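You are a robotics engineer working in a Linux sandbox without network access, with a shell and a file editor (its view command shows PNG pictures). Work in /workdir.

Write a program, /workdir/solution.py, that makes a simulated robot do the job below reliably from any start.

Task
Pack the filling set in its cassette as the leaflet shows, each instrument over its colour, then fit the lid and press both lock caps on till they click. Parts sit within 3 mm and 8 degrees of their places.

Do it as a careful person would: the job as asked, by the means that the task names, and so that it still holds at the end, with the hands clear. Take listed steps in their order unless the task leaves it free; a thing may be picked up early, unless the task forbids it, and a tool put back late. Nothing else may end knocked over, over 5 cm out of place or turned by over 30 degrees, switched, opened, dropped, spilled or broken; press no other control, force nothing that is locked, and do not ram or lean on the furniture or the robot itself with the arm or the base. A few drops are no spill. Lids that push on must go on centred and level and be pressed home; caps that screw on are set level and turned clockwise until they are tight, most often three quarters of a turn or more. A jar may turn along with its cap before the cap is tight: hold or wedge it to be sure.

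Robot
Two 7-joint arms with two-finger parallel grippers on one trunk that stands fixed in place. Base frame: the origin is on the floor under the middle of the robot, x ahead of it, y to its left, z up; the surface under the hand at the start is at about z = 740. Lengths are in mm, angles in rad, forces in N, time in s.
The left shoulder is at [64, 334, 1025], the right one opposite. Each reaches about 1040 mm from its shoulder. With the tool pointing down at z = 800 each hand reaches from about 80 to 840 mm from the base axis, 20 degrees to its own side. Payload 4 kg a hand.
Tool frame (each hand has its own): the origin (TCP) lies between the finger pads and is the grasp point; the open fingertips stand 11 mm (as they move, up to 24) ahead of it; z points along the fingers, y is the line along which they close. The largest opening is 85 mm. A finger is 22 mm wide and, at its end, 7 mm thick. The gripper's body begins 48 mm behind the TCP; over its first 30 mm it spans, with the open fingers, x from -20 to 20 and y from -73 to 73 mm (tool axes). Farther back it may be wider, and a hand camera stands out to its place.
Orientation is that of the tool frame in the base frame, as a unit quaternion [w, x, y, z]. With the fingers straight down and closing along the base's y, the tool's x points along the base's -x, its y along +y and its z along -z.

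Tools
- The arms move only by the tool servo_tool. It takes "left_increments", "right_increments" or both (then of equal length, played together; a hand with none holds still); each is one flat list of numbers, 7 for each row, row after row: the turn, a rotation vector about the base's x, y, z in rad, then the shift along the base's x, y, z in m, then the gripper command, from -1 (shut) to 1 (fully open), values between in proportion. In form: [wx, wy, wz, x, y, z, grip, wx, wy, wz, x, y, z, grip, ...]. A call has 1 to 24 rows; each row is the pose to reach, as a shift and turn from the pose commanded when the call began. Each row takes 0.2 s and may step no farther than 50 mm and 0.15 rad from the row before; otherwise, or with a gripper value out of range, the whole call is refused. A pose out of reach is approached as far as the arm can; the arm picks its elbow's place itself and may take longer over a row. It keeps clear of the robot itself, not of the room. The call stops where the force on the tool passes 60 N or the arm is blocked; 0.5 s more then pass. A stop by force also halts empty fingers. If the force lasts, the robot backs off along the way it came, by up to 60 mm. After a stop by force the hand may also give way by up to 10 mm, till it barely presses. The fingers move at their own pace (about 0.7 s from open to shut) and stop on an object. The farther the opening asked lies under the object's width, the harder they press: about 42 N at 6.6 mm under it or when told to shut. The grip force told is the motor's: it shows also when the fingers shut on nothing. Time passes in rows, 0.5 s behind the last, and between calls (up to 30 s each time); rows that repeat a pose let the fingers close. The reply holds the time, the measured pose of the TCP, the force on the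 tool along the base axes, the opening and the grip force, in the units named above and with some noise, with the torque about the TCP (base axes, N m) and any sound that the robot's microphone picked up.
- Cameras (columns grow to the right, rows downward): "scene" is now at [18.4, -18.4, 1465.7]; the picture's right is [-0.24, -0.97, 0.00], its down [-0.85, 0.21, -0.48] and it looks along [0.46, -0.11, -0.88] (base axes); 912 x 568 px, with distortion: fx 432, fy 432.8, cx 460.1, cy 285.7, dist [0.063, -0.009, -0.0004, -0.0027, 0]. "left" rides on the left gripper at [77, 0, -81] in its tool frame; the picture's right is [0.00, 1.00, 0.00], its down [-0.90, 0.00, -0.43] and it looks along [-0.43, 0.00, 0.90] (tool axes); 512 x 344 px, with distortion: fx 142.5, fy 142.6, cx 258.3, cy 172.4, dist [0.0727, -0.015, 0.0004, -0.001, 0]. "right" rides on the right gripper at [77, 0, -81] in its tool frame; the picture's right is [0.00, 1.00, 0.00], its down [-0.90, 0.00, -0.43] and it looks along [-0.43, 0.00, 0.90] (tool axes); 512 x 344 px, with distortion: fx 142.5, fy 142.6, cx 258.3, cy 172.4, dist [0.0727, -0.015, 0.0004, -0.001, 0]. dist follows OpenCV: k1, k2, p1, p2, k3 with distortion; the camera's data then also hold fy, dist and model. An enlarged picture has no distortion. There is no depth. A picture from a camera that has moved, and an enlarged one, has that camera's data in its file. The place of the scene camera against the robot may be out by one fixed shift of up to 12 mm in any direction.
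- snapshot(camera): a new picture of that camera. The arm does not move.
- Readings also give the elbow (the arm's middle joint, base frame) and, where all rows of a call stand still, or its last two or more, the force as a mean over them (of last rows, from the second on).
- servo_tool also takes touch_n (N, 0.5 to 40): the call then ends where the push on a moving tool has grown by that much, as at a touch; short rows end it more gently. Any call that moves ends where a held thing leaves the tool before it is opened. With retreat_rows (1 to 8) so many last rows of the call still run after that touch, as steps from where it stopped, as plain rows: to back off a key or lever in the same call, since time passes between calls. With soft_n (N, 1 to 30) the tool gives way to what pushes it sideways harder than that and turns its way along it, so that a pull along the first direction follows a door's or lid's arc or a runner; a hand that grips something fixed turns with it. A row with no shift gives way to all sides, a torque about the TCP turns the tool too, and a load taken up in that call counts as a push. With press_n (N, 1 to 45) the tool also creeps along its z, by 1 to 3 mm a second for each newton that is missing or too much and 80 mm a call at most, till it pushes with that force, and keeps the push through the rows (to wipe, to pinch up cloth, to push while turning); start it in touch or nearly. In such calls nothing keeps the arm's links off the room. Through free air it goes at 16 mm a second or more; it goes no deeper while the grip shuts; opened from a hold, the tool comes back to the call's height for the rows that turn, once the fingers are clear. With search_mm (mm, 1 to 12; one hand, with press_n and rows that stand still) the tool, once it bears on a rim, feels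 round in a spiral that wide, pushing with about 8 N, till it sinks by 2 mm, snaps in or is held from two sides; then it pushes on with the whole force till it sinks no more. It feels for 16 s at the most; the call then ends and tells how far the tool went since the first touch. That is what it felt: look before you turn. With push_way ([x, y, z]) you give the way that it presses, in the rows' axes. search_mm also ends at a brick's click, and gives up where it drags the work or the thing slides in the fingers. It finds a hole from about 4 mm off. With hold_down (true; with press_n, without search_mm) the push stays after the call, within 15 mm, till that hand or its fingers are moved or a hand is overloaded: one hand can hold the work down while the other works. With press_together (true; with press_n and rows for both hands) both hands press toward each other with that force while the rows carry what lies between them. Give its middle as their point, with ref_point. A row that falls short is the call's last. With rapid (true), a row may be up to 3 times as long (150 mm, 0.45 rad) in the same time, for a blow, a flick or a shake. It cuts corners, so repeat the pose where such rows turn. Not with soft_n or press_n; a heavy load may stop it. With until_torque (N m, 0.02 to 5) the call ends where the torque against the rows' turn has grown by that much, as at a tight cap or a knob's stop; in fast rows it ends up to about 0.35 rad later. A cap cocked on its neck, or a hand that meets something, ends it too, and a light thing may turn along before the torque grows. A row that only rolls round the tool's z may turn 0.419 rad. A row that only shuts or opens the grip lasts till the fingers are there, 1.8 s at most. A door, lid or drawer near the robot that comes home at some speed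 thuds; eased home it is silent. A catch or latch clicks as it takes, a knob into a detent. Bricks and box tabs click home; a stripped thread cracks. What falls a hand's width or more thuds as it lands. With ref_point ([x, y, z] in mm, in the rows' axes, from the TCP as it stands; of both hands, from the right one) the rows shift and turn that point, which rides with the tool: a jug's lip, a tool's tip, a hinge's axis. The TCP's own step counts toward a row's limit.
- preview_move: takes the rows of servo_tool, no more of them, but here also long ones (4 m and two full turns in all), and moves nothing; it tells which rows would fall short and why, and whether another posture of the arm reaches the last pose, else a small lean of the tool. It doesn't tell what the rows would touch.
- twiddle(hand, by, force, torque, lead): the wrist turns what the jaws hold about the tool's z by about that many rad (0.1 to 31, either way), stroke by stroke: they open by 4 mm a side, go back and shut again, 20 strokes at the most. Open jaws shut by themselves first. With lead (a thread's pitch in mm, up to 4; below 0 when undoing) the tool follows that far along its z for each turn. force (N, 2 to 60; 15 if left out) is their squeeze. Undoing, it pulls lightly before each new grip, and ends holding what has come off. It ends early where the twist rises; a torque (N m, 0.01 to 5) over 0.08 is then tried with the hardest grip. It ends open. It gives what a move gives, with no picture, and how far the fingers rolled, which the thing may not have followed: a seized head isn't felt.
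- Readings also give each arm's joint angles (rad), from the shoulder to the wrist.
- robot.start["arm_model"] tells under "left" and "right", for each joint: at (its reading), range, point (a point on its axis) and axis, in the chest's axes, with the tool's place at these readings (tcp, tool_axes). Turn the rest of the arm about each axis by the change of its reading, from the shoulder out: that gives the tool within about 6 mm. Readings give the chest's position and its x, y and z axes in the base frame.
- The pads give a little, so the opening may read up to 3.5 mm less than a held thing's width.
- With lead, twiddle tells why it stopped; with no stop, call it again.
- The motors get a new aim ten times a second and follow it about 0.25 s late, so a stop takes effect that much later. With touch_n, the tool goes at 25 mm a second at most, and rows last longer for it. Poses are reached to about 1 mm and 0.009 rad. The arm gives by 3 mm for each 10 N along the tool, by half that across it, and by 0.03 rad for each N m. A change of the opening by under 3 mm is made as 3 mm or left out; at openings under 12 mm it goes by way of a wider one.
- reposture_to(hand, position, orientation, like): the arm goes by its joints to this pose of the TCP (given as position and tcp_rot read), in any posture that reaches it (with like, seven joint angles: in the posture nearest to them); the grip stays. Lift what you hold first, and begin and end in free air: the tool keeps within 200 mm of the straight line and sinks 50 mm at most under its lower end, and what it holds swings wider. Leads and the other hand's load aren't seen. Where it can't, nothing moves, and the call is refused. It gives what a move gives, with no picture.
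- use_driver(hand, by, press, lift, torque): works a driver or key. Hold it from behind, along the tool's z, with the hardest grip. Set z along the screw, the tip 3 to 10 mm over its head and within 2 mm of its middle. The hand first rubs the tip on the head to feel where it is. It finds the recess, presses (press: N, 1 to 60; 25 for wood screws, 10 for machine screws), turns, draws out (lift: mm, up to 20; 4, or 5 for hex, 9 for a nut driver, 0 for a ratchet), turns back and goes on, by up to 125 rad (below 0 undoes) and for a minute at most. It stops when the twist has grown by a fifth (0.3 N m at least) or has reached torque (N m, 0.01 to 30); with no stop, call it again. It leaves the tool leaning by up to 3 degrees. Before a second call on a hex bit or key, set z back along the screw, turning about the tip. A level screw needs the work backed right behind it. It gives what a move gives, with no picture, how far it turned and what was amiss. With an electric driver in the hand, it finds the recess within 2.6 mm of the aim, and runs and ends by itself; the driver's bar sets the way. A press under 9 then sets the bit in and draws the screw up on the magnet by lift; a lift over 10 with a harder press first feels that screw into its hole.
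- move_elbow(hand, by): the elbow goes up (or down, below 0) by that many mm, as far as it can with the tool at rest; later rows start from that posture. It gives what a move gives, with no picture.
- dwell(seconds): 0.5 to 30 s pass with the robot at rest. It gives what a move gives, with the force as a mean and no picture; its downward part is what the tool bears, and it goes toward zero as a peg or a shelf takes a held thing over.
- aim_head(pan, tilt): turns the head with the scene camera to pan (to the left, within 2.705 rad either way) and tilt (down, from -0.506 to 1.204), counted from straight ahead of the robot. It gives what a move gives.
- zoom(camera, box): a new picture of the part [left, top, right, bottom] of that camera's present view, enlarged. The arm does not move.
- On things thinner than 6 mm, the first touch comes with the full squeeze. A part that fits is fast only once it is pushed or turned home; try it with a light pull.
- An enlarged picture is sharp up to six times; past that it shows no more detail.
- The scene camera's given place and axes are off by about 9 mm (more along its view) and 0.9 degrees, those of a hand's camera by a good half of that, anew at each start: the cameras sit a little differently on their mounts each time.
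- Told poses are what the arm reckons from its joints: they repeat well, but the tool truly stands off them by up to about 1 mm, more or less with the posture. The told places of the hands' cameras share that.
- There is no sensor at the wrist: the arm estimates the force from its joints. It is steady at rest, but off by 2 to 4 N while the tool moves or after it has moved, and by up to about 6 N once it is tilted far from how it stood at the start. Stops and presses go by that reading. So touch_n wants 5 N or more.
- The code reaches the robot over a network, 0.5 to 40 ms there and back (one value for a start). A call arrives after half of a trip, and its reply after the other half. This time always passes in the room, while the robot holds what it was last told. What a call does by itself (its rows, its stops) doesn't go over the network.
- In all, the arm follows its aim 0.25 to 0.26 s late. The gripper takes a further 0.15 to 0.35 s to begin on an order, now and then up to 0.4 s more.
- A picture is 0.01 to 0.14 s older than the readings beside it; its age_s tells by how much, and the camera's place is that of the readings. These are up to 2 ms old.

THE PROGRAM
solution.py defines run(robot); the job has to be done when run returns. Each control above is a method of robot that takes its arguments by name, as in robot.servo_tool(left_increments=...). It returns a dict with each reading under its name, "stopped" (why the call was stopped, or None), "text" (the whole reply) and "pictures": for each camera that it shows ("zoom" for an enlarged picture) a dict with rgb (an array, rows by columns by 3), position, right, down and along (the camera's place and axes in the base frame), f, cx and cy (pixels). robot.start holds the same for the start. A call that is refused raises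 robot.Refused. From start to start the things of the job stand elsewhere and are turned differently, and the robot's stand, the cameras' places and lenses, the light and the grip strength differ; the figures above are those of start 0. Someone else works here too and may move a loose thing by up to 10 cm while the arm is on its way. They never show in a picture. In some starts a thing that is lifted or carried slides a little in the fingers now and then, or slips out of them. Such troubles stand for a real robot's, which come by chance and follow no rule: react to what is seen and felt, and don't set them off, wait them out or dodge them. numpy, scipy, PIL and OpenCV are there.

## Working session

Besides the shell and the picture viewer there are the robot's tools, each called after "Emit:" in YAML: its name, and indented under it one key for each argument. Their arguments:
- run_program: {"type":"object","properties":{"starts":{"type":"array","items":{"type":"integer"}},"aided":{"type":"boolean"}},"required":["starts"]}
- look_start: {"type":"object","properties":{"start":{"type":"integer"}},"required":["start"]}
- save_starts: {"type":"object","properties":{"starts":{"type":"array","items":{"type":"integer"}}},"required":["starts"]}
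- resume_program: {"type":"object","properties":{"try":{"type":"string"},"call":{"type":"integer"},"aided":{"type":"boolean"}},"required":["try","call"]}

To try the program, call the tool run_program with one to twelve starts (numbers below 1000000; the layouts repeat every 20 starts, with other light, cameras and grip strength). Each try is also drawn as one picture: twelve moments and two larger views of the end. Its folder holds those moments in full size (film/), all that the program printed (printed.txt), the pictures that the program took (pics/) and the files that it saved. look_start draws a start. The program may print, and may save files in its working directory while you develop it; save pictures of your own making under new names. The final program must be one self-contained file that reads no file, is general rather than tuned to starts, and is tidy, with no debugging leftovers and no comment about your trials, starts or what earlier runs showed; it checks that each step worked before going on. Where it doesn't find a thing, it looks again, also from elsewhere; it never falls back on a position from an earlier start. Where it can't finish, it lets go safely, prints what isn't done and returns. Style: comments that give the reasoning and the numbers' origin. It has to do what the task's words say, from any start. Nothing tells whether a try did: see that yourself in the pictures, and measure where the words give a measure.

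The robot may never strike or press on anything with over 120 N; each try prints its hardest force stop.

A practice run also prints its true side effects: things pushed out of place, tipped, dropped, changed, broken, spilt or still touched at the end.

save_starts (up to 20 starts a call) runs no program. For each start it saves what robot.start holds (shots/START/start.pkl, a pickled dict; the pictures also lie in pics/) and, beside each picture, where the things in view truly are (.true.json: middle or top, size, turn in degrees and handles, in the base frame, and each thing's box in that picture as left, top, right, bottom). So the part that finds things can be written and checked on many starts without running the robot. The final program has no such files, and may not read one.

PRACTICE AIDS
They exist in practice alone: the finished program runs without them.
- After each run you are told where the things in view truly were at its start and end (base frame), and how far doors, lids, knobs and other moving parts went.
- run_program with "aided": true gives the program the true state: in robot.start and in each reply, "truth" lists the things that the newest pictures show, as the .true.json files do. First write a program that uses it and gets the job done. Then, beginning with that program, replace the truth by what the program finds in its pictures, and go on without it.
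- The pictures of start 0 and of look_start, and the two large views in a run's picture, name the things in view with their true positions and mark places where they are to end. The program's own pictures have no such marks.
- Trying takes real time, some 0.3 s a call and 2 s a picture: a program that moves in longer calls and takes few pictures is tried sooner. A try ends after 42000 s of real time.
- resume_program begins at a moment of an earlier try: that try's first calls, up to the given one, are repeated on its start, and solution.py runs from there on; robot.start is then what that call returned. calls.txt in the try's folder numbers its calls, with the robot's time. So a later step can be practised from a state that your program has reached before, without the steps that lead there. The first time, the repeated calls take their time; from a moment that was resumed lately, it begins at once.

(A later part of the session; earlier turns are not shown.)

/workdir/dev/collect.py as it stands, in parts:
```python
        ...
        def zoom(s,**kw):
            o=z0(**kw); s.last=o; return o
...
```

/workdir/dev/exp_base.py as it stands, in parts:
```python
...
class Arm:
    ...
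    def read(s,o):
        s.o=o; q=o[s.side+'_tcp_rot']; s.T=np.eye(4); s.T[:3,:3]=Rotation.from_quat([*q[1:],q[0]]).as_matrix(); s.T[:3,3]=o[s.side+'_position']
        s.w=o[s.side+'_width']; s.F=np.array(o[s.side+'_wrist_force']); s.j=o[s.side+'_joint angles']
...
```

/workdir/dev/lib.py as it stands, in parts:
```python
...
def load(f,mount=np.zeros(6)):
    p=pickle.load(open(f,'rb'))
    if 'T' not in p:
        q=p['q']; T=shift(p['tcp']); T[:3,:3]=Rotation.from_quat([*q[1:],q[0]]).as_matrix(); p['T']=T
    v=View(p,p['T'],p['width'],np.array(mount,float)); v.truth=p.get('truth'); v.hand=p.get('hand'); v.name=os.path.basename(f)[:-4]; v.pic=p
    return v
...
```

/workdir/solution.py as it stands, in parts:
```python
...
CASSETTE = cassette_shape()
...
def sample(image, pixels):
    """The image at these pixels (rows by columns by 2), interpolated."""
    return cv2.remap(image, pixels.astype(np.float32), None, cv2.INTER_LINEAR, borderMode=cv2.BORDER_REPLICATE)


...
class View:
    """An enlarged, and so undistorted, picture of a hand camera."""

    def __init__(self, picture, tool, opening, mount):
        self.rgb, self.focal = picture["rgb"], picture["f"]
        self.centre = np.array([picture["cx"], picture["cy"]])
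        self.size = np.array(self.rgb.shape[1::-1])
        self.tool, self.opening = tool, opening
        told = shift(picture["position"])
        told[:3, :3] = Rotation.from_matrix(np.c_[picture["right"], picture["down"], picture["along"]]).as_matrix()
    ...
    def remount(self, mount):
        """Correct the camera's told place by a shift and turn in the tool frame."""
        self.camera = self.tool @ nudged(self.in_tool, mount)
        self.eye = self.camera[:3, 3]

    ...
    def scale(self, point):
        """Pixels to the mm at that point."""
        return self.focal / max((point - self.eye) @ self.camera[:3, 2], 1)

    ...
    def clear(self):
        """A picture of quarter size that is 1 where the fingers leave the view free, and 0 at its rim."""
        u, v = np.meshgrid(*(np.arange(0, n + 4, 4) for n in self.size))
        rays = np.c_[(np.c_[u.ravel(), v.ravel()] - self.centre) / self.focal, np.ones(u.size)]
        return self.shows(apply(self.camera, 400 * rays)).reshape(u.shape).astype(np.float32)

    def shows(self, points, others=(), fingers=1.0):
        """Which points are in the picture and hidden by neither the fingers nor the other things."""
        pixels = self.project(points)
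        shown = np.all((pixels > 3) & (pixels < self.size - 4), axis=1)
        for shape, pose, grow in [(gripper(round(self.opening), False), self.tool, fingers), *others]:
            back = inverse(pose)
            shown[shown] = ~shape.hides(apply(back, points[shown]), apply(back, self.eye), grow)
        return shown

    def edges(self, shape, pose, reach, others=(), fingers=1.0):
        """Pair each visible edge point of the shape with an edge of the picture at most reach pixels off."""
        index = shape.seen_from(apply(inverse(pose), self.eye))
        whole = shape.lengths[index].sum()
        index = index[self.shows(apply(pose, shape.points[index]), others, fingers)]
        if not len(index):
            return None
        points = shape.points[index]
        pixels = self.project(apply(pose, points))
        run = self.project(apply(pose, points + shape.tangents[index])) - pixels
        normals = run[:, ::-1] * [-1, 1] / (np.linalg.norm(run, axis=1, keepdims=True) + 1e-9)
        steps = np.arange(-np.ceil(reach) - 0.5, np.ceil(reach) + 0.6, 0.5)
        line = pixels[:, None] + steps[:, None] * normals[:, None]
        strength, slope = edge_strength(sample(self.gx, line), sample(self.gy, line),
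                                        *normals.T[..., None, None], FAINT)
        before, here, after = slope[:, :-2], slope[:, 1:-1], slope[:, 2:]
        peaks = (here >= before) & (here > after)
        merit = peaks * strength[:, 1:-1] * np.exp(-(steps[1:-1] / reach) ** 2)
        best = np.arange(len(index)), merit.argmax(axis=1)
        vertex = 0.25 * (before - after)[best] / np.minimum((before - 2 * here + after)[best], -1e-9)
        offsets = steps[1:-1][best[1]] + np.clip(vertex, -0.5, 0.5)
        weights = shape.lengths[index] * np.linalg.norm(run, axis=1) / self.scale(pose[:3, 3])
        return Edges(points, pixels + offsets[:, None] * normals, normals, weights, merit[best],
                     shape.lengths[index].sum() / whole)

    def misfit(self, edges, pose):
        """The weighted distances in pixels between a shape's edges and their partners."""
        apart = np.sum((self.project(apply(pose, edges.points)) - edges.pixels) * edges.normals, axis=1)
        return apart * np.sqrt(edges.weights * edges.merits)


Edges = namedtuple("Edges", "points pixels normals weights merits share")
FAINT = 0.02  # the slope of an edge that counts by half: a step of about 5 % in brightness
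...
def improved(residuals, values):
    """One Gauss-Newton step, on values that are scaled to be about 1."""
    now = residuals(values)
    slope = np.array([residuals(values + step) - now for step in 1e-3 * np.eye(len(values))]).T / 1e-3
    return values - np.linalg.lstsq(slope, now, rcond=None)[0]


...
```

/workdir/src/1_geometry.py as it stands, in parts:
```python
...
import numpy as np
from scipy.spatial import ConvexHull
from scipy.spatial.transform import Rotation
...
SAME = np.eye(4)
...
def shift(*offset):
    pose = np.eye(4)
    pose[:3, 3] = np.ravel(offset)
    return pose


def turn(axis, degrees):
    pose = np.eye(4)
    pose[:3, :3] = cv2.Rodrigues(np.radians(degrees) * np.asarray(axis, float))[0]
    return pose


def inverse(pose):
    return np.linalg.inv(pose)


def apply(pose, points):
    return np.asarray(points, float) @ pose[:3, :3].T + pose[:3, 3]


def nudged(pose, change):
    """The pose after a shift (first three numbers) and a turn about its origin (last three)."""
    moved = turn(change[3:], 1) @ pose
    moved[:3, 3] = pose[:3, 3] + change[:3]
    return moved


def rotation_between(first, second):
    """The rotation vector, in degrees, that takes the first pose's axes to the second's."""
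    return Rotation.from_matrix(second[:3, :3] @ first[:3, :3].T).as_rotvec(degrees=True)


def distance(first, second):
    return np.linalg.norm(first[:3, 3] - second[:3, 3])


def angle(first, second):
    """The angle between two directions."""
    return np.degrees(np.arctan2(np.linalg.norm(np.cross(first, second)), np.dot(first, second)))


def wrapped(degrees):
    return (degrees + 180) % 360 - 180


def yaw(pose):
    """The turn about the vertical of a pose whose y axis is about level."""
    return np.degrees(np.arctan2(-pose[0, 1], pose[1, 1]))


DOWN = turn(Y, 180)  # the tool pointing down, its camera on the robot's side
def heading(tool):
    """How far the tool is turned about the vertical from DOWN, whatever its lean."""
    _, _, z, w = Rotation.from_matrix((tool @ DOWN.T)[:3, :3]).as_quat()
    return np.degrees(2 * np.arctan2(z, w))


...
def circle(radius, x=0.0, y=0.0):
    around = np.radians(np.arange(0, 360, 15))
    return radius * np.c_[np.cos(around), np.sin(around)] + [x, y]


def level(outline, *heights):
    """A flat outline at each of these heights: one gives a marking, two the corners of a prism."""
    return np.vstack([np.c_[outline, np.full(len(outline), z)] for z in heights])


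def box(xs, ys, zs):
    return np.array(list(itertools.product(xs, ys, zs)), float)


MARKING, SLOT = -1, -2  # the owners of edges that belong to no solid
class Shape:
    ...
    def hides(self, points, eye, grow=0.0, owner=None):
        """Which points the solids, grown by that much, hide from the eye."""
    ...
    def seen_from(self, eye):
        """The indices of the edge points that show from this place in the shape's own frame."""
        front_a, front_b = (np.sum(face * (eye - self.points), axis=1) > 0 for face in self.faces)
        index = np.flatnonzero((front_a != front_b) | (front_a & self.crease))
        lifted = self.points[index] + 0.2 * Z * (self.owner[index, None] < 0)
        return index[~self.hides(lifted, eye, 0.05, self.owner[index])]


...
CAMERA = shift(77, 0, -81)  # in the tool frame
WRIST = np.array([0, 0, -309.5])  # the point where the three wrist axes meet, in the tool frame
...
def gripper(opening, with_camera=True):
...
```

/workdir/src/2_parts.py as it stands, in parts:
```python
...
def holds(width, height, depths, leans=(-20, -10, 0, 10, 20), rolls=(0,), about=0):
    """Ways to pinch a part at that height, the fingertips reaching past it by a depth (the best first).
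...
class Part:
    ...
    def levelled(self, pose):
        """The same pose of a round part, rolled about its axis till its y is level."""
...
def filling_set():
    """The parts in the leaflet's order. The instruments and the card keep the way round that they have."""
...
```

```bash
cd /workdir && cat > src/3_vision.py <<'E'
# ---------------------------------------------------------------- seeing

HUES = {"red": 0, "orange": 28, "yellow": 52, "green": 138, "teal": 185, "blue": 215, "purple": 262, "pink": 322}
FAINT = 0.02  # the slope of an edge that counts by half: a step of about 5 % in brightness
ON_A_SURFACE = np.diag([10, 10, 0, 0, 0, 10.0])[[0, 1, 5]]  # each row: a likely change of a pose
ANYHOW = np.diag([10, 10, 5, 8, 8, 10.0])
PLACE_PITCH = 2.5

Edges = namedtuple("Edges", "points pixels normals weights merits share")
Fit = namedtuple("Fit", "agreement pose")  # the agreement with the pictures runs from 0 to 1


def best_of(fits):
    return max(fits, key=lambda fit: fit.agreement, default=Fit(0.0, None))


def sample(image, pixels):
    """The image at these pixels (rows by columns by 2), interpolated."""
    return cv2.remap(image, pixels.astype(np.float32), None, cv2.INTER_LINEAR, borderMode=cv2.BORDER_REPLICATE)


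def slopes(image):
    return [cv2.Scharr(image, cv2.CV_32F, dx, 1 - dx, scale=1 / 32) for dx in (1, 0)]


def edge_strength(products, nx, ny, faint):
    """From 0 to 1, how much the colour changes along the normal (nx, ny) and not along the edge."""
    xx, xy, yy = products
    squared = np.clip(nx * nx * xx + 2 * nx * ny * xy + ny * ny * yy, 0, xx + yy)
    across, along = np.sqrt(squared), np.sqrt(xx + yy - squared)
    contrast = np.maximum(across - 1.5 * along, 0)
    return contrast / (contrast + faint), across


def slope_products(gx, gy):
    return [np.einsum("...c,...c", a, b) for a, b in ((gx, gx), (gx, gy), (gy, gy))]


class View:
    """An enlarged, and so undistorted, picture of a hand camera."""

    def __init__(self, picture, frame, tool, opening, mount):
        self.focal, self.centre = picture["f"], np.array([picture["cx"], picture["cy"]])
        self.rgb, self.size = picture["rgb"], np.array(picture["rgb"].shape[1::-1])
        self.tool, self.opening = tool, opening
        told = shift(picture["position"])
        told[:3, :3] = Rotation.from_matrix(np.c_[picture["right"], picture["down"], picture["along"]]).as_matrix()
        self.in_tool = inverse(frame @ tool) @ told
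        self.remount(mount)
        # On a logarithmic scale an edge is as strong in the arm's shadow as in full light.
        self.tone = np.log(self.rgb.astype(np.float32) + 20)
        self.gx, self.gy = slopes(cv2.GaussianBlur(self.tone, (0, 0), 0.8))
        self.hsv = cv2.cvtColor(cv2.blur(self.rgb, (3, 3)).astype(np.float32), cv2.COLOR_RGB2HSV)

    def remount(self, mount):
        """Correct the camera's told place by a shift and turn in the tool frame."""
        self.camera = self.tool @ nudged(self.in_tool, mount)
        self.eye = self.camera[:3, 3]

    def project(self, points):
        local = (points - self.eye) @ self.camera[:3, :3]
        return self.focal * local[..., :2] / np.maximum(local[..., 2:], 1) + self.centre

    def scale(self, point):
        """Pixels to the mm at that point."""
        return self.focal / max((point - self.eye) @ self.camera[:3, 2], 1)

    @cached_property
    def clear(self):
        """A picture of quarter size that is 1 where the fingers leave the view free, and 0 at its rim."""
        u, v = np.meshgrid(*(np.arange(0, n + 4, 4) for n in self.size))
        rays = np.c_[(np.c_[u.ravel(), v.ravel()] - self.centre) / self.focal, np.ones(u.size)]
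        return self.shows(apply(self.camera, 400 * rays)).reshape(u.shape).astype(np.float32)

    def shows(self, points, others=()):
        """Which points are in the picture and hidden by neither the fingers nor the other things."""
        pixels = self.project(points)
        shown = np.all((pixels > 3) & (pixels < self.size - 4), axis=1)
        for shape, pose in [(gripper(round(self.opening), False), self.tool), *others]:
            back = inverse(pose)
            shown[shown] = ~shape.hides(apply(back, points[shown]), apply(back, self.eye), 0.5)
        return shown

    def coloured(self, points, colour):
        """Which of these points, all in the picture, have that colour. Pink is pale, and steel may be tinted."""
        column, row = self.project(points).round().astype(int).T
        hue, saturation, _ = self.hsv[row, column].T
        if colour == "grey":
            return saturation < 0.24
        nearest = np.abs(wrapped(hue[:, None] - list(HUES.values()))).argmin(axis=1)
        return (nearest == list(HUES).index(colour)) & (saturation > (0.1 if colour == "pink" else 0.3))

    def edges(self, shape, pose, reach, others=()):
        """Pair each visible edge point of the shape with an edge of the picture at most reach pixels off."""
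        index = shape.seen_from(apply(inverse(pose), self.eye))
        whole = shape.lengths[index].sum()
        index = index[self.shows(apply(pose, shape.points[index]), others)]
        if not len(index):
            return None
        points = shape.points[index]
        pixels = self.project(apply(pose, points))
        run = self.project(apply(pose, points + shape.tangents[index])) - pixels
        normals = run[:, ::-1] * [-1, 1] / (np.linalg.norm(run, axis=1, keepdims=True) + 1e-9)
        steps = np.arange(-np.ceil(reach) - 0.5, np.ceil(reach) + 0.6, 0.5)
        line = pixels[:, None] + steps[:, None] * normals[:, None]
        gx, gy, (nx, ny) = sample(self.gx, line), sample(self.gy, line), normals.T[..., None]
        strength, slope = edge_strength(slope_products(gx, gy), nx, ny, FAINT)
        strength *= (shape.owner[index, None] != SLOT) | (gx.sum(axis=2) * nx + gy.sum(axis=2) * ny < 0)
        before, here, after = slope[:, :-2], slope[:, 1:-1], slope[:, 2:]
        peaks = (here >= before) & (here > after)
        merit = peaks * strength[:, 1:-1] * np.exp(-(steps[1:-1] / reach) ** 2)
        best = np.arange(len(index)), merit.argmax(axis=1)
        vertex = 0.25 * (before - after)[best] / np.minimum((before - 2 * here + after)[best], -1e-9)
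        offsets = steps[1:-1][best[1]] + np.clip(vertex, -0.5, 0.5)
        weights = shape.lengths[index] * np.linalg.norm(run, axis=1) / self.scale(pose[:3, 3]) + 1e-9
        return Edges(points, pixels + offsets[:, None] * normals, normals, weights, merit[best],
                     shape.lengths[index].sum() / whole)

    def misfit(self, edges, pose):
        """The weighted distances in pixels between a shape's edges and their partners."""
        apart = np.sum((self.project(apply(pose, edges.points)) - edges.pixels) * edges.normals, axis=1)
        return apart * np.sqrt(edges.weights * edges.merits)


def improved(residuals, values):
    """One Gauss-Newton step, on values that are scaled to be about 1."""
    now = residuals(values)
    slope = np.array([residuals(values + step) - now for step in 1e-3 * np.eye(len(values))]).T / 1e-3
    return values - np.linalg.lstsq(slope, now, rcond=None)[0]


def refine(shape, start, views, others=(), freedom=ON_A_SURFACE, slack=1.5):
    """Fit a pose that is about slack mm off; the agreement is that of the worst view."""
    others = [(thing, place) for thing, place in others if distance(place, start) < thing.radius + shape.radius + 30]
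    values, pose = np.zeros(len(freedom)), start
    for _ in range(25):
        reaches = [max(slack * view.scale(pose[:3, 3]), 1.5) for view in views]
        pairs = [(view, view.edges(shape, pose, reach, others)) for view, reach in zip(views, reaches)]
        if any(edges is None for _, edges in pairs):
            return Fit(0.0, start)

        def residuals(trial):
            moved = nudged(start, trial @ freedom)
            return np.concatenate([trial] + [view.misfit(edges, moved) for view, edges in pairs])

        values, last = improved(residuals, values), pose
        pose = nudged(start, values @ freedom)
        if np.abs(apply(pose - last, shape.corners)).max() < slack / 8 + 0.02:
            if max(reaches) == 1.5:
                break
            slack /= 2
    # A sliver of a shape proves little, so less than a third of its edges counts in proportion.
    return Fit(min(np.average(e.merits, weights=e.weights) * min(1, 3 * e.share) for _, e in pairs), pose)


def grid(xs, ys, pitch=PLACE_PITCH):
    """Places (x, y) within these limits."""
    return np.stack(np.meshgrid(np.arange(*xs, pitch), np.arange(*ys, pitch)), axis=-1).reshape(-1, 2)


def search(view, shape, rest, places, turned, count=3, spread=PLACE_PITCH):
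    """The likeliest poses of a shape near these places: rest gives its height, tilt and rough heading.

    The picture is redrawn as a map of the level of each edge. There perspective is gone, and one
    outline, as seen from straight above, can be slid over all the places at once.
    """
    index = shape.seen_from(apply(inverse(rest), rest[:3, 3] + 1e5 * Z))
    points, tangents = apply(rest, shape.points[index]), shape.tangents[index] @ rest[:3, :3].T
    weights = shape.lengths[index] * np.linalg.norm(tangents[:, :2], axis=1)
    radius = np.linalg.norm(points[:, :2], axis=1).max()
    scale = view.scale(np.r_[np.median(places, axis=0), rest[2, 3]])
    cell = max(1.2 / scale, radius / 70, 0.4)
    border = int(radius / cell) + 2
    low = places.min(axis=0) - spread
    inner = ((places.max(axis=0) + spread - low) / cell).astype(int) + 1
    xs, ys = (low[k] + cell * np.arange(-border, inner[k] + border) for k in (0, 1))
    ground = np.stack(np.meshgrid(xs, ys, [0.0], indexing="ij"), axis=-1)[:, :, 0]

    tone = cv2.GaussianBlur(view.tone, (0, 0), 0.6 * cell * scale)
    heights = np.round(points[:, 2] / 1.5) * 1.5
    maps = {}
    for height in np.unique(heights):
        pixels = view.project(ground + height * Z)
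        products = slope_products(*slopes(sample(tone, pixels))[::-1])
        hidden = sample(view.clear, pixels / 4) < 0.5
        for k, across in enumerate(np.radians(np.arange(0, 180, 22.5) + 90).astype(np.float32)):
            strength, _ = edge_strength(products, np.cos(across), np.sin(across), 1.5 * FAINT)
            maps[height, k] = np.where(hidden, np.float32(0.25), strength)  # neither for nor against

    best, best_turn = np.zeros(inner, np.float32), np.zeros(inner)
    step = np.degrees(2 * cell / radius)
    for about in step * np.arange(-(turned // step), turned // step + 1):
        cells = np.round(apply(turn(Z, about), points)[:, :2] / cell).astype(int) + border
        directions = np.round((np.degrees(np.arctan2(tangents[:, 1], tangents[:, 0])) + about) / 22.5) % 8
        score = np.zeros(inner, np.float32)
        for (i, j), height, k, weight in zip(cells, heights, directions, weights):
            cv2.scaleAdd(maps[height, k][i:i + inner[0], j:j + inner[1]], weight, score, score)
        best_turn[score > best] = about
        best = np.maximum(best, score)

    allowed = np.zeros(inner, np.uint8)
    allowed[tuple(((places - low) / cell).astype(int).T)] = 1
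    best *= cv2.dilate(allowed, np.ones((int(2 * spread / cell) | 1,) * 2, np.uint8))
    poses = []
    while len(poses) < count and best.max() > 0.25 * weights.sum():
        i, j = np.unravel_index(best.argmax(), best.shape)
        poses.append(shift(*(low + cell * np.array([i, j])), 0) @ turn(Z, best_turn[i, j]) @ rest)
        cv2.circle(best, (int(j), int(i)), int(7 / cell), 0, -1)
    return poses


def follow(shape, pose, view, others=(), span=6.0):
    """The best fit at the same height, within span mm and a few degrees of a pose."""
    rest = shift(*-pose[:2, 3], 0) @ pose
    guesses = [pose, *search(view, shape, rest, pose[None, :2, 3], 4, 2, span)]
    return best_of(refine(shape, guess, [view], others) for guess in guesses)


def spot(part, views, others, surfaces):
    """The best fit of a part anywhere in a pair of views; surfaces are pairs of a height and its places."""
    def judged(fit, handicap=0.0):
        """The fit, marked down where the part's body would be of the wrong colour."""
        core = apply(fit.pose, part.shape.core)
        right = np.concatenate([view.coloured(core[view.shows(core, others)], part.colour) for view in views])
        return Fit(fit.agreement * min(1, 2 * right.sum() / max(len(right), 1)) - handicap, fit.pose)

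    fits = []
    before = turn(Z, yaw(part.seat if part.pose is None else part.pose))
    for view, (height, places), rest in itertools.product(views, surfaces, part.rests):
        rest = shift(0, 0, height) @ before @ rest
        middles = level(places, part.middle(rest)[2])
        middles = middles[view.shows(middles)]
        middles = middles[view.coloured(middles, part.colour)]
        middles = middles[view.shows(middles, others)]
        if len(middles):
            turned = 90 if part.axis is not Z else 0 if rest[2, 2] > 0.999 else 180
            guesses = search(view, part.shape, rest, middles[:, :2], turned,
                             spread=max(PLACE_PITCH, part.shape.radius / 6))
            fits += [judged(refine(part.shape, guess, views, others, slack=2)) for guess in guesses]
    # A part may also lie askew, on top of something. More freedom always fits a little better.
    fits.sort(key=lambda fit: -fit.agreement)
    return best_of(fits + [judged(refine(part.shape, fit.pose, views, others, ANYHOW, 3), 0.08) for fit in fits[:3]])


def find_cassette(view, near, span, turned):
    """The cassette in the view of a camera that isn't calibrated yet, and may misjudge heights by 16 mm."""
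    guesses = []
    for rise in (-16, -8, 0, 8, 16):
        rest = shift(*-near[:2, 3], rise) @ near
        guesses += search(view, CASSETTE, rest, near[None, :2, 3], turned, 2, span)
    fit = best_of(refine(CASSETTE, guess, [view], (), ANYHOW, 4) for guess in guesses)
    return fit.pose if fit.agreement > 0.62 else None  # a fit that is out by one row of slots stays below


def calibrate(views):
    """The error of a hand camera's told mount, and the cassette's pose, from views of the cassette.

    Views from several sides fix everything but the camera's height on the tool, which looks the same as
    the cassette's height. So the frame's height has to be right already.
    """
    pairs = [(view, find_cassette(view, SAME, 25, 4)) for view in views]
    pairs = [(view, view.edges(CASSETTE, seen, 1.5)) for view, seen in pairs if seen is not None]
    if len(pairs) < 3:
        return None

    def unpacked(values):
        for view in views:
            view.remount(values[:6])
        return nudged(SAME, values[6:] @ ON_A_SURFACE)

    def residuals(values):
        pose = unpacked(values)
        return np.concatenate([values / 10] + [view.misfit(edges, pose) for view, edges in pairs])

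    values = np.zeros(9)
    for _ in range(4):
        values = improved(residuals, improved(residuals, values))
        pose = unpacked(values)
        pairs = [(view, view.edges(CASSETTE, pose, 2)) for view, _ in pairs]
    return values[:6], pose


E
cat > src/4_arm.py <<'E'
# ---------------------------------------------------------------- moving

UPPER_ARM, FOREARM = 420.0, 314.0  # from the arm model
CLEAR = 60.0  # above everything on the board, the lid's handle on the closed cassette included


class Arm:
    """One arm with its gripper and camera."""

    def __init__(self, robot, side):
        self.robot, self.side = robot, side
        self.outward = 1 if side == "left" else -1
        self.frame, self.mount = SAME, np.zeros(6)  # the base frame serves till the cassette is found
        self.read(robot.start)
        self.aim, self.asked = self.pose, 85.0  # the commanded pose and opening
        model = robot.start["arm_model"][side]
        self.shoulder = np.add(robot.start["chest position"], [*model["point"][0][:2], 0])
        self.sense = -np.sign(np.dot(model["axis"][6], model["tool_axes"][2]))
        self.lens = robot.start["pictures"][side]
        self.camera = CAMERA.copy()
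        self.camera[:3, :3] = self.pose[:3, :3].T @ np.c_[self.lens["right"], self.lens["down"], self.lens["along"]]

    def read(self, reply):
        w, x, y, z = reply[self.side + "_tcp_rot"]
        in_base = shift(reply[self.side + "_position"])
        in_base[:3, :3] = Rotation.from_quat([x, y, z, w]).as_matrix()
        self.pose = inverse(self.frame) @ in_base
        self.elbow = apply(inverse(self.frame), reply[self.side + "_elbow"])
        self.opening = reply[self.side + "_width"]
        self.joints = reply[self.side + "_joint angles"]

    def adopt(self, cassette):
        """Count poses from this newly measured pose of the cassette."""
        self.frame, back = self.frame @ cassette, inverse(cassette)
        self.pose, self.aim, self.shoulder = back @ self.pose, back @ self.aim, apply(back, self.shoulder)

    def to_wrist(self, pose):
        return apply(pose, WRIST) - self.shoulder

    def easy_heading(self, pose):
        """The heading at which the last joint is in the middle of its range, with the elbow on top."""
        x, y, _ = self.to_wrist(pose)
        return np.degrees(np.arctan2(y, x)) + 180

    def twist(self, pose):
        return wrapped(heading(pose) - self.easy_heading(pose))

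    def effort(self, pose):
        """How awkward a pose is: about 1 for each joint that is well toward its limit, infinite beyond."""
        wrist = self.to_wrist(pose)
        reach, raised, twist = np.linalg.norm(wrist), np.linalg.norm(wrist + CLEAR * Z), abs(self.twist(pose))
        if reach < 275 or max(reach, raised) > 724 or twist > 145:
            return np.inf
        along = (UPPER_ARM ** 2 - FOREARM ** 2 + reach ** 2) / (2 * reach)
        up = np.cross(np.cross(wrist, Z), wrist)
        elbow = wrist * along / reach + up / np.linalg.norm(up) * np.sqrt(UPPER_ARM ** 2 - along ** 2)
        bend = angle(wrist - elbow, pose[:3, 2])  # the sixth joint: singular at 0, at its end at 117
        across = -self.outward * (self.easy_heading(pose) - 180)
        if not 18 < bend < 110 or abs(across) > 85:
            return np.inf
        return ((reach - 500) / 220) ** 6 + (twist / 125) ** 6 + ((bend - 64) / 45) ** 6 + (max(across, 0) / 60) ** 4

    def within_reach(self, pose, spare=0.0):
        """The pose, slid level toward or away from the shoulder till the arm is at ease."""
        wrist = self.to_wrist(pose)
        out = np.linalg.norm(wrist[:2])
        wanted = np.clip(out, 290 + spare, np.sqrt(705 ** 2 - wrist[2] ** 2) - spare)
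        return shift(*(wrist[:2] * (wanted / out - 1)), 0) @ pose

    def over(self, point, height, about):
        """The upright tool at that height and heading, with its camera nearly above a point."""
        return shift(*point[:2], height) @ turn(Z, about) @ DOWN @ shift(-57, 0, 0)

    def path(self, start, target, step, turn_step):
        """Poses along the straight way, turning the way that keeps the last joint in its range."""
        first, last = (self.easy_heading(pose) + self.twist(pose) for pose in (start, target))
        if start is self.aim:
            wound = self.easy_heading(start) + self.sense * np.degrees(self.joints[6])
            first = wound + wrapped(first - wound)
        upright = turn(Z, -first) @ start
        lean = rotation_between(upright, turn(Z, -last) @ target)
        count = int(max(distance(start, target) / step, (abs(last - first) + np.linalg.norm(lean)) / turn_step)) + 1
        poses = []
        for share in np.arange(1, count + 1) / count:
            poses.append(turn(Z, first + share * (last - first)) @ turn(lean, share) @ upright)
            poses[-1][:3, 3] = (start + share * (target - start))[:3, 3]
        return poses

    def rows(self, poses):
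        to_base, grip = self.frame[:3, :3], np.clip(self.asked / 42.5 - 1, -1, 1)
        rows = [[*to_base @ np.radians(rotation_between(self.aim, pose)), *to_base @ (pose - self.aim)[:3, 3] / 1000,
                 grip] for pose in poses]
        return {self.side + "_increments": np.ravel(rows).tolist()}

    def can_reach(self, targets):
        """Ask the robot whether it could go to these poses one after the other."""
        poses = [self.aim]
        for target in targets:
            poses += self.path(poses[-1], target, 300, 60)
        return "fall short" not in self.robot.preview_move(**self.rows(poses[1:]))["text"]

    def play(self, poses, **options):
        """Send one call, and keep track of the pose that the robot takes as commanded."""
        reply = self.robot.servo_tool(**self.rows(poses), **options)
        self.read(reply)
        start, self.aim = self.aim, poses[-1]
        way = (self.aim - start)[:3, 3]
        if "row's line" in reply["text"] and way.any():
            self.aim = shift(way * ((self.pose - self.aim)[:3, 3] @ way) / (way @ way)) @ self.aim
        elif reply["stopped"] or "press_n" in options:
            self.aim = self.pose
        return reply

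    def move(self, target, opening=None, step=45.0, **options):
        """Go straight to a pose; tells whether the tool got there."""
        self.asked = self.asked if opening is None else opening
        poses = self.path(self.aim, target, step, 8) + [target] * 2  # a row may turn by 8.6; the last two settle
        for begin in range(0, len(poses), 24):
            if self.play(poses[begin:begin + 24], **options)["stopped"]:
                return False
        error = np.r_[(self.pose - target)[:3, 3], rotation_between(target, self.pose)]
        if np.linalg.norm(error) > 3:
            self.aim = self.pose
            return False
        # The joints' steps leave 0.25 mm of scatter, so only a share of an error is taken as lasting.
        self.aim = nudged(self.aim, 0.3 * error)
        return True

    def travel(self, target, opening=None):
        """A long move through free air."""
        arrived = self.move(target, opening)
        sideways = np.cross(Z, self.to_wrist(self.pose))
        if abs((self.elbow - self.shoulder) @ sideways) > 90 * np.linalg.norm(sideways):
            self.read(self.robot.move_elbow(hand=self.side, by=150))  # keeps it off the side walls
        return arrived

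    def park(self):
        """Out of the other arm's way, in the middle of the reach."""
        place = shift(self.shoulder[0] + 370, self.outward * 420, 200)
        self.travel(place @ turn(Z, self.easy_heading(place @ DOWN)) @ DOWN, 0)

    def grip(self, opening):
        self.asked = opening
        self.play([self.aim])

    def feel_down(self, target, beyond):
        """Lower the tool to a pose and at most that far beyond; tells how high above it the tool bore.

        The arm gives by up to 3 mm for each 10 N, and its pose is read far more finely than its force. So
        a touch shows as a lag, and steps of 2 mm keep the push under about 12 N.
        """
        for height in np.arange((self.aim - target)[2, 3] - 2, -beyond - 2, -2):
            stopped = self.play([shift(0, 0, height) @ target])["stopped"]
            if stopped or (self.pose - self.aim)[2, 3] > 1.2:
                break
        return (self.pose - target)[2, 3]

    def look(self, points, margin=0.0):
        """An enlarged picture that holds these points with a margin around them."""
        size = np.array(self.lens["rgb"].shape[1::-1])
        around = (np.reshape(points, (-1, 1, 3)) + box((-margin, margin), (-margin, margin), [0])).reshape(-1, 3)
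        local = apply(inverse(self.pose @ nudged(self.camera, self.mount)), around)
        flat = np.clip(local[:, :2] / np.maximum(local[:, 2:], 1), -1.5, 1.5)
        squared = np.sum(flat ** 2, axis=1, keepdims=True)
        k1, k2 = self.lens["dist"][:2]
        pixels = flat * (1 + k1 * squared + k2 * squared ** 2) * self.lens["f"] + [self.lens["cx"], self.lens["cy"]]
        # More than four times only blurs the edges; less than 1.4 times only adds the gripper and the room.
        half = size / 2 * np.clip((np.ptp(pixels, axis=0) / size).max(), 1 / 4, 1 / 1.4)
        middle = np.clip((pixels.min(axis=0) + pixels.max(axis=0)) / 2, half, size - half)
        corners = np.r_[middle - half, middle + half].round().astype(int).tolist()
        picture = self.robot.zoom(camera=self.side, box=corners)["pictures"]["zoom"]
        return View(picture, self.frame, self.pose, self.opening, self.mount)


E
cat > src/5_plan.py <<'E'
# ---------------------------------------------------------------- planning

MARGIN, RELEASE = 7.0, 4.0  # how much wider than a part the fingers open to take it, and to let it go
Plan = namedtuple("Plan", "arm hold source target")  # source and target are poses of the part


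def clearance(shape, pose, things):
    """The gap between a shape and the nearest of these things, up to 5 mm."""
    least = 5.0
    own = apply(pose, np.vstack([shape.corners, shape.points]))
    low, high = own.min(axis=0) - least, own.max(axis=0) + least
    for thing, place in things:
        corners = apply(place, thing.corners)
        lower, upper = corners.min(axis=0) - 5, corners.max(axis=0) + 5
        if np.all((lower < high) & (upper > low)):
            points = apply(place, thing.points)
            points = points[np.all((points > low) & (points < high), axis=1)]
            inside = own[np.all((own > lower) & (own < upper), axis=1)]
            least = min(least, shape.gap(apply(inverse(pose), points)), thing.gap(apply(inverse(place), inside)))
    return least


def lifted(tool, part=None, pose=None):
    """The tool, raised till it and the part that it holds in that pose clear everything."""
    corners = apply(tool, gripper(0).corners)
    if part:
        corners = np.vstack([corners, apply(pose, part.shape.corners)])
    return shift(0, 0, max(CLEAR - corners[:, 2].min(), 0)) @ tool


def backed(tool):
    """The tool drawn back along its axis, with the fingers off the part."""
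    return tool @ shift(0, 0, -28)


class Stop:
    """A pose of a part, and what it costs each arm to work there with each hold.

    The cost is that of the best of the part's spins, and the pose with that spin is kept beside it.
    """

    def __init__(self, part, pose, arms, things, spare):
        self.cost, self.poses = np.full((len(arms), len(part.holds)), np.inf), {}
        for spin, (h, hold) in itertools.product(part.spins, enumerate(part.holds)):
            tool = pose @ spin @ hold.tool
            if tool[2, 2] > -0.6 or abs(tool[2, 1]) > 0.45:  # the tool leans by 53 at most, the pads by 27
                continue
            lean = angle(tool[:3, 2], -Z)
            costs = np.array([arm.effort(tool) for arm in arms]) + (lean / 20) ** 2 + hold.penalty / 2
            if np.any(costs < self.cost[:, h]):
                # Fingers that brush something as they open do no harm; shut on the part they must be free.
                gap = min(clearance(gripper(hold.width), tool, things),
                          clearance(gripper(hold.width + spare), tool, things) + (spare == RELEASE))
                costs += np.inf if gap < 0.3 else max(2.5 - gap, 0) ** 2
                for a in np.flatnonzero(costs < self.cost[:, h]):
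                    self.cost[a, h], self.poses[a, h] = costs[a], pose @ spin


def free_places(part, things):
    """A few places on the board, well apart, with room for the part and the fingers round it."""
    radius = part.shape.radius
    places = grid(*(BOARD + [[radius], [-radius]]).T, 20)
    taken = np.vstack([apply(pose, thing.points)[:, :2] for thing, pose in things if thing is not FURNITURE])
    room = KDTree(taken).query(places)[0] - radius
    room[np.all(np.abs(places) < 100, axis=1)] = 0
    merit = np.where(room > 8, np.minimum(room, 45) - np.linalg.norm(places - part.pose[:2, 3], axis=1) / 20, -np.inf)
    chosen = []
    while len(chosen) < 3 and np.isfinite(merit.max(initial=-np.inf)):
        chosen.append(places[merit.argmax()])
        merit[np.linalg.norm(places - chosen[-1], axis=1) < 120] = -np.inf
    return chosen


def plans(part, arms, extra, things):
    """Ways to bring a part to its seat, or a step nearer to it, the best first; extra is a cost for each arm.

    Where no one hold suits both ends, the part is set down on the board, turned or stood up, once or twice.
    """
    source, seat = Stop(part, part.pose, arms, things, MARGIN), Stop(part, part.seat, arms, things, RELEASE)
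    source.cost += np.reshape(extra, (-1, 1))
    regrasp = 12.0
    onward = {seat: 0.0}
    if np.min(source.cost + seat.cost) > regrasp:
        rests = part.rests[:2] if part.axis is Z else part.rests[-1:]
        stops = [Stop(part, shift(*place, 0) @ turn(Z, about) @ rest, arms, things, MARGIN)
                 for place in free_places(part, things) for rest in rests
                 for about in (range(0, 360, 30) if part.axis is not Z or rest is not SAME else [0])]
        for _ in range(2):
            onward = {stop: regrasp + min(np.min(stop.cost + then.cost) + rest for then, rest in onward.items())
                      for stop in stops} | {seat: 0.0}
    choices = [(source.cost[key] + stop.cost[key] + rest, key, stop)
               for stop, rest in onward.items() for key in source.poses.keys() & stop.poses.keys()]
    for cost, (a, h), stop in sorted(choices, key=lambda choice: choice[0]):
        if np.isfinite(cost):
            yield Plan(arms[a], part.holds[h], source.poses[a, h], stop.poses[a, h])


E
sed -i 's/from scipy.spatial import ConvexHull/from scipy.spatial import ConvexHull, KDTree/' src/1_geometry.py
cat > dev/t_plan.py <<'E'
exec(open('/workdir/dev/lib.py').read())
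import json,sys
class R: pass
for s in (map(int,sys.argv[1:]) if sys.argv[1:] else range(20)):
    L={}
    for c in ['scene','left','right']:
        for t in json.load(open(f'shots/{s}/pics/000_{c}.true.json'))['things']: L[t['name'],tuple(t['centre'])]=t
    L=list(L.values()); r=R(); r.start=pickle.load(open(f'shots/{s}/start.pkl','rb'))
    C=np.array([t for t in L if 'cassette' in t['name']][0]['centre'])*[1,1,0]+[0,0,750]
    arms=[Arm(r,h) for h in('left','right')]
    for a in arms: a.adopt(shift(C))
    inner,lid,caps=filling_set(); parts=inner+[lid]+caps; fix=[(FURNITURE,SAME),(CASSETTE,SAME)]
    for p in parts:
        key=p.colour+' handled' if 'instr' in p.name else p.name
        t=[t for t in L if key in t['name']][0]; L.remove(t); P=np.array(t['centre'])-C
        if 'instr' in p.name: p.pose=shift(P[0],-242,12.5)@turn(Z,-90)
        elif p.name=='pot' and t['tilt']>10: p.pose=shift(P)@turn(Z,180)@turn(Y,t['tilt'])@shift(0,0,-12)
        else: p.pose=p.levelled(shift(P[0],P[1],0)@turn(Z,t['yaw']+(0 if p.name=='card' or 'holder' in p.name else 90)))
        if p.stand: fix.append((p.stand,p.pose))
    out=[]; last=None; t0=time.time()
    for p in parts:
        for k in range(4):
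            things=fix+[(q.shape,q.pose) for q in parts if q is not p]
            pl=next(plans(p,arms,[0 if a is last else .7 for a in arms],things),None)
            if pl is None: out.append(p.name+' NONE'); p.pose=p.seat; break
            last=pl.arm; a,b=pl.source@pl.hold.tool,pl.target@pl.hold.tool; seat=distance(pl.target,p.seat)<.1
            g=[min(clearance(gripper(pl.hold.width+m),T,things),9) for T,m in((a,MARGIN),(b,RELEASE))]
            out.append(f"{p.name[:4]}:{last.side[0]}"+(f" l{angle(a[:3,2],-Z):.0f}/{angle(b[:3,2],-Z):.0f}" if angle(a[:3,2],-Z)+angle(b[:3,2],-Z)>1 else '')+(f" g{g[0]:.1f}/{g[1]:.1f}" if g[0]<2 or s==0 and g[1]<2 else '')+('' if seat else f' ->{pl.target[:2,3].round()}'))
            p.pose=p.levelled(pl.target)
            if seat: break
    print(s,C[:2],' | '.join(out),f'{time.time()-t0:.0f}s')
E
time python dev/t_plan.py
```

```text
0 [474. -85.] notc:r | notc:r | red :r l20/20 g4.8/0.7 | oran:r g5.0/1.3 | yell:r g5.0/1.3 | gree:r l10/10 | blue:r g5.0/1.3 | purp:r l10/10 | card NONE | pot:l | bur :l | lid:l | lock:l l15/15 | lock:l l15/15 8s
1 [474. -35.] notc:r | notc:r | red :r l20/20 | oran:r | yell:r | gree:r l10/10 | blue:r | purp:r l10/10 | card NONE | pot:r l16/15 | bur :r | lid:l | lock:l l15/15 | lock:l l15/15 8s
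2 [474.  15.] notc:l | notc:l | red :r l20/20 | oran:r | yell:r | gree:r l10/10 | blue:r | purp:r | card NONE | pot:l | bur :l | lid:l | lock:l l15/15 | lock:l l15/15 8s
3 [524. -85.] notc:r | notc:r | red :r l20/20 | oran:r | yell:r | gree:r l10/10 | blue:r | purp:r | card NONE | pot:r l15/15 | bur :r | lid:r | lock:r | lock:r 8s
4 [574. -85.] notc:r | notc:r | red :r l20/20 | oran:r | yell:r | gree:r | blue:r | purp:r | card NONE | pot:r | bur :r | lid:r | lock:r | lock:r 8s
5 [524.  15.] notc:l | notc:l | red :r l20/20 | oran:r | yell:r | gree:r l10/10 | blue:r | purp:r | card NONE | pot:r | bur :r | lid:l | lock:l l15/15 | lock:l l15/15 9s
6 [524.  15.] notc:l | notc:l | red :r l20/20 | oran:r | yell:r | gree:r l10/10 | blue:r | purp:r | card NONE | pot:r | bur :r | lid:l | lock:l l15/15 | lock:l l15/15 8s
7 [524. -85.] notc:r | notc:r | red :r l20/20 | oran:r | yell:r | gree:r l10/10 | blue:r | purp:r | card NONE | pot:r l15/15 | bur :r | lid:r | lock:r | lock:r 8s
8 [524. -85.] notc:r | notc:r | red :r l20/20 | oran:r | yell:r | gree:r l10/10 | blue:r | purp:r | card NONE | pot:l l18/15 | bur :l | lid:l | lock:r | lock:r 8s
9 [474. -35.] notc:r | notc:r | red :r l20/20 | oran:r | yell:r | gree:r l10/10 | blue:r | purp:r l10/10 | card NONE | pot:l | bur :l | lid:l | lock:l l15/15 | lock:l l15/15 8s
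10 [474. -35.] notc:r | notc:r | red :r l20/20 | oran:r | yell:r | gree:r l10/10 | blue:r | purp:r l10/10 | card NONE | pot:l l1/0 ->[-208.   25.] | pot:l l45/45 ->[-161.  157.] | pot:l | bur :l | lid:l | lock:l l15/15 | lock:l l15/15 20s
11 [474. -35.] notc:r | notc:r | red :r l20/20 | oran:r | yell:r | gree:r l10/10 | blue:r | purp:r l10/10 | card NONE | pot:r | bur :r | lid:r | lock:r | lock:r 7s
12 [474. -35.] notc:r | notc:r | red :r l20/20 | oran:r | yell:r | gree:r l10/10 | blue:r | purp:r l10/10 | card NONE | pot:l | bur :l | lid:l | lock:l l15/15 | lock:l l15/15 5s
13 [474. -35.] notc:r | notc:r | red :r l20/20 | oran:r | yell:r | gree:r l10/10 | blue:r | purp:r l10/10 | card NONE | pot:r | bur :r | lid:r | lock:r | lock:r 6s
14 [574.  15.] notc:l | notc:l | red :r l20/20 | oran:r | yell:r | gree:r | blue:r | purp:r | card NONE | pot:l l1/0 ->[-208.   25.] | pot:l l45/45 ->[-201. -143.] | pot:r | bur :l | lid:l | lock:l | lock:l 21s
15 [474. -85.] notc:r | notc:r | red :r l20/20 | oran:r | yell:r | gree:r l10/10 | blue:r | purp:r l10/10 | card NONE | pot:l l17/15 | bur :l | lid:l | lock:l l15/15 | lock:l l15/15 8s
16 [474.  15.] notc:l | notc:l | red :r l20/20 | oran:r | yell:r | gree:r l10/10 | blue:r | purp:r | card NONE | pot:l | bur :l | lid:l | lock:l l15/15 | lock:l l15/15 8s
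17 [574. -35.] notc:r | notc:r | red :r l20/20 | oran:r | yell:r | gree:r | blue:r | purp:r | card NONE | pot:l l45/45 ->[-201.   37.] | pot:r | bur :r ->[  46. -156.] | bur :r | lid:l | lock:l | lock:l 24s
18 [474. -35.] notc:r | notc:r | red :r l20/20 | oran:r | yell:r | gree:r l10/10 | blue:r | purp:r l10/10 | card NONE | pot:l | bur :l | lid:l | lock:l l15/15 | lock:l l15/15 8s
19 [674. -35.] notc:r | notc:r | red :r l25/25 | oran:r | yell:r | gree:r | blue:r | purp:r l15/15 | card NONE | pot:r l15/15 | bur :l l10/10 | lid:l l10/10 | lock:l l15/15 | lock:l 7s
real	3m16.010s
user	3m14.874s
sys	0m0.169s
```

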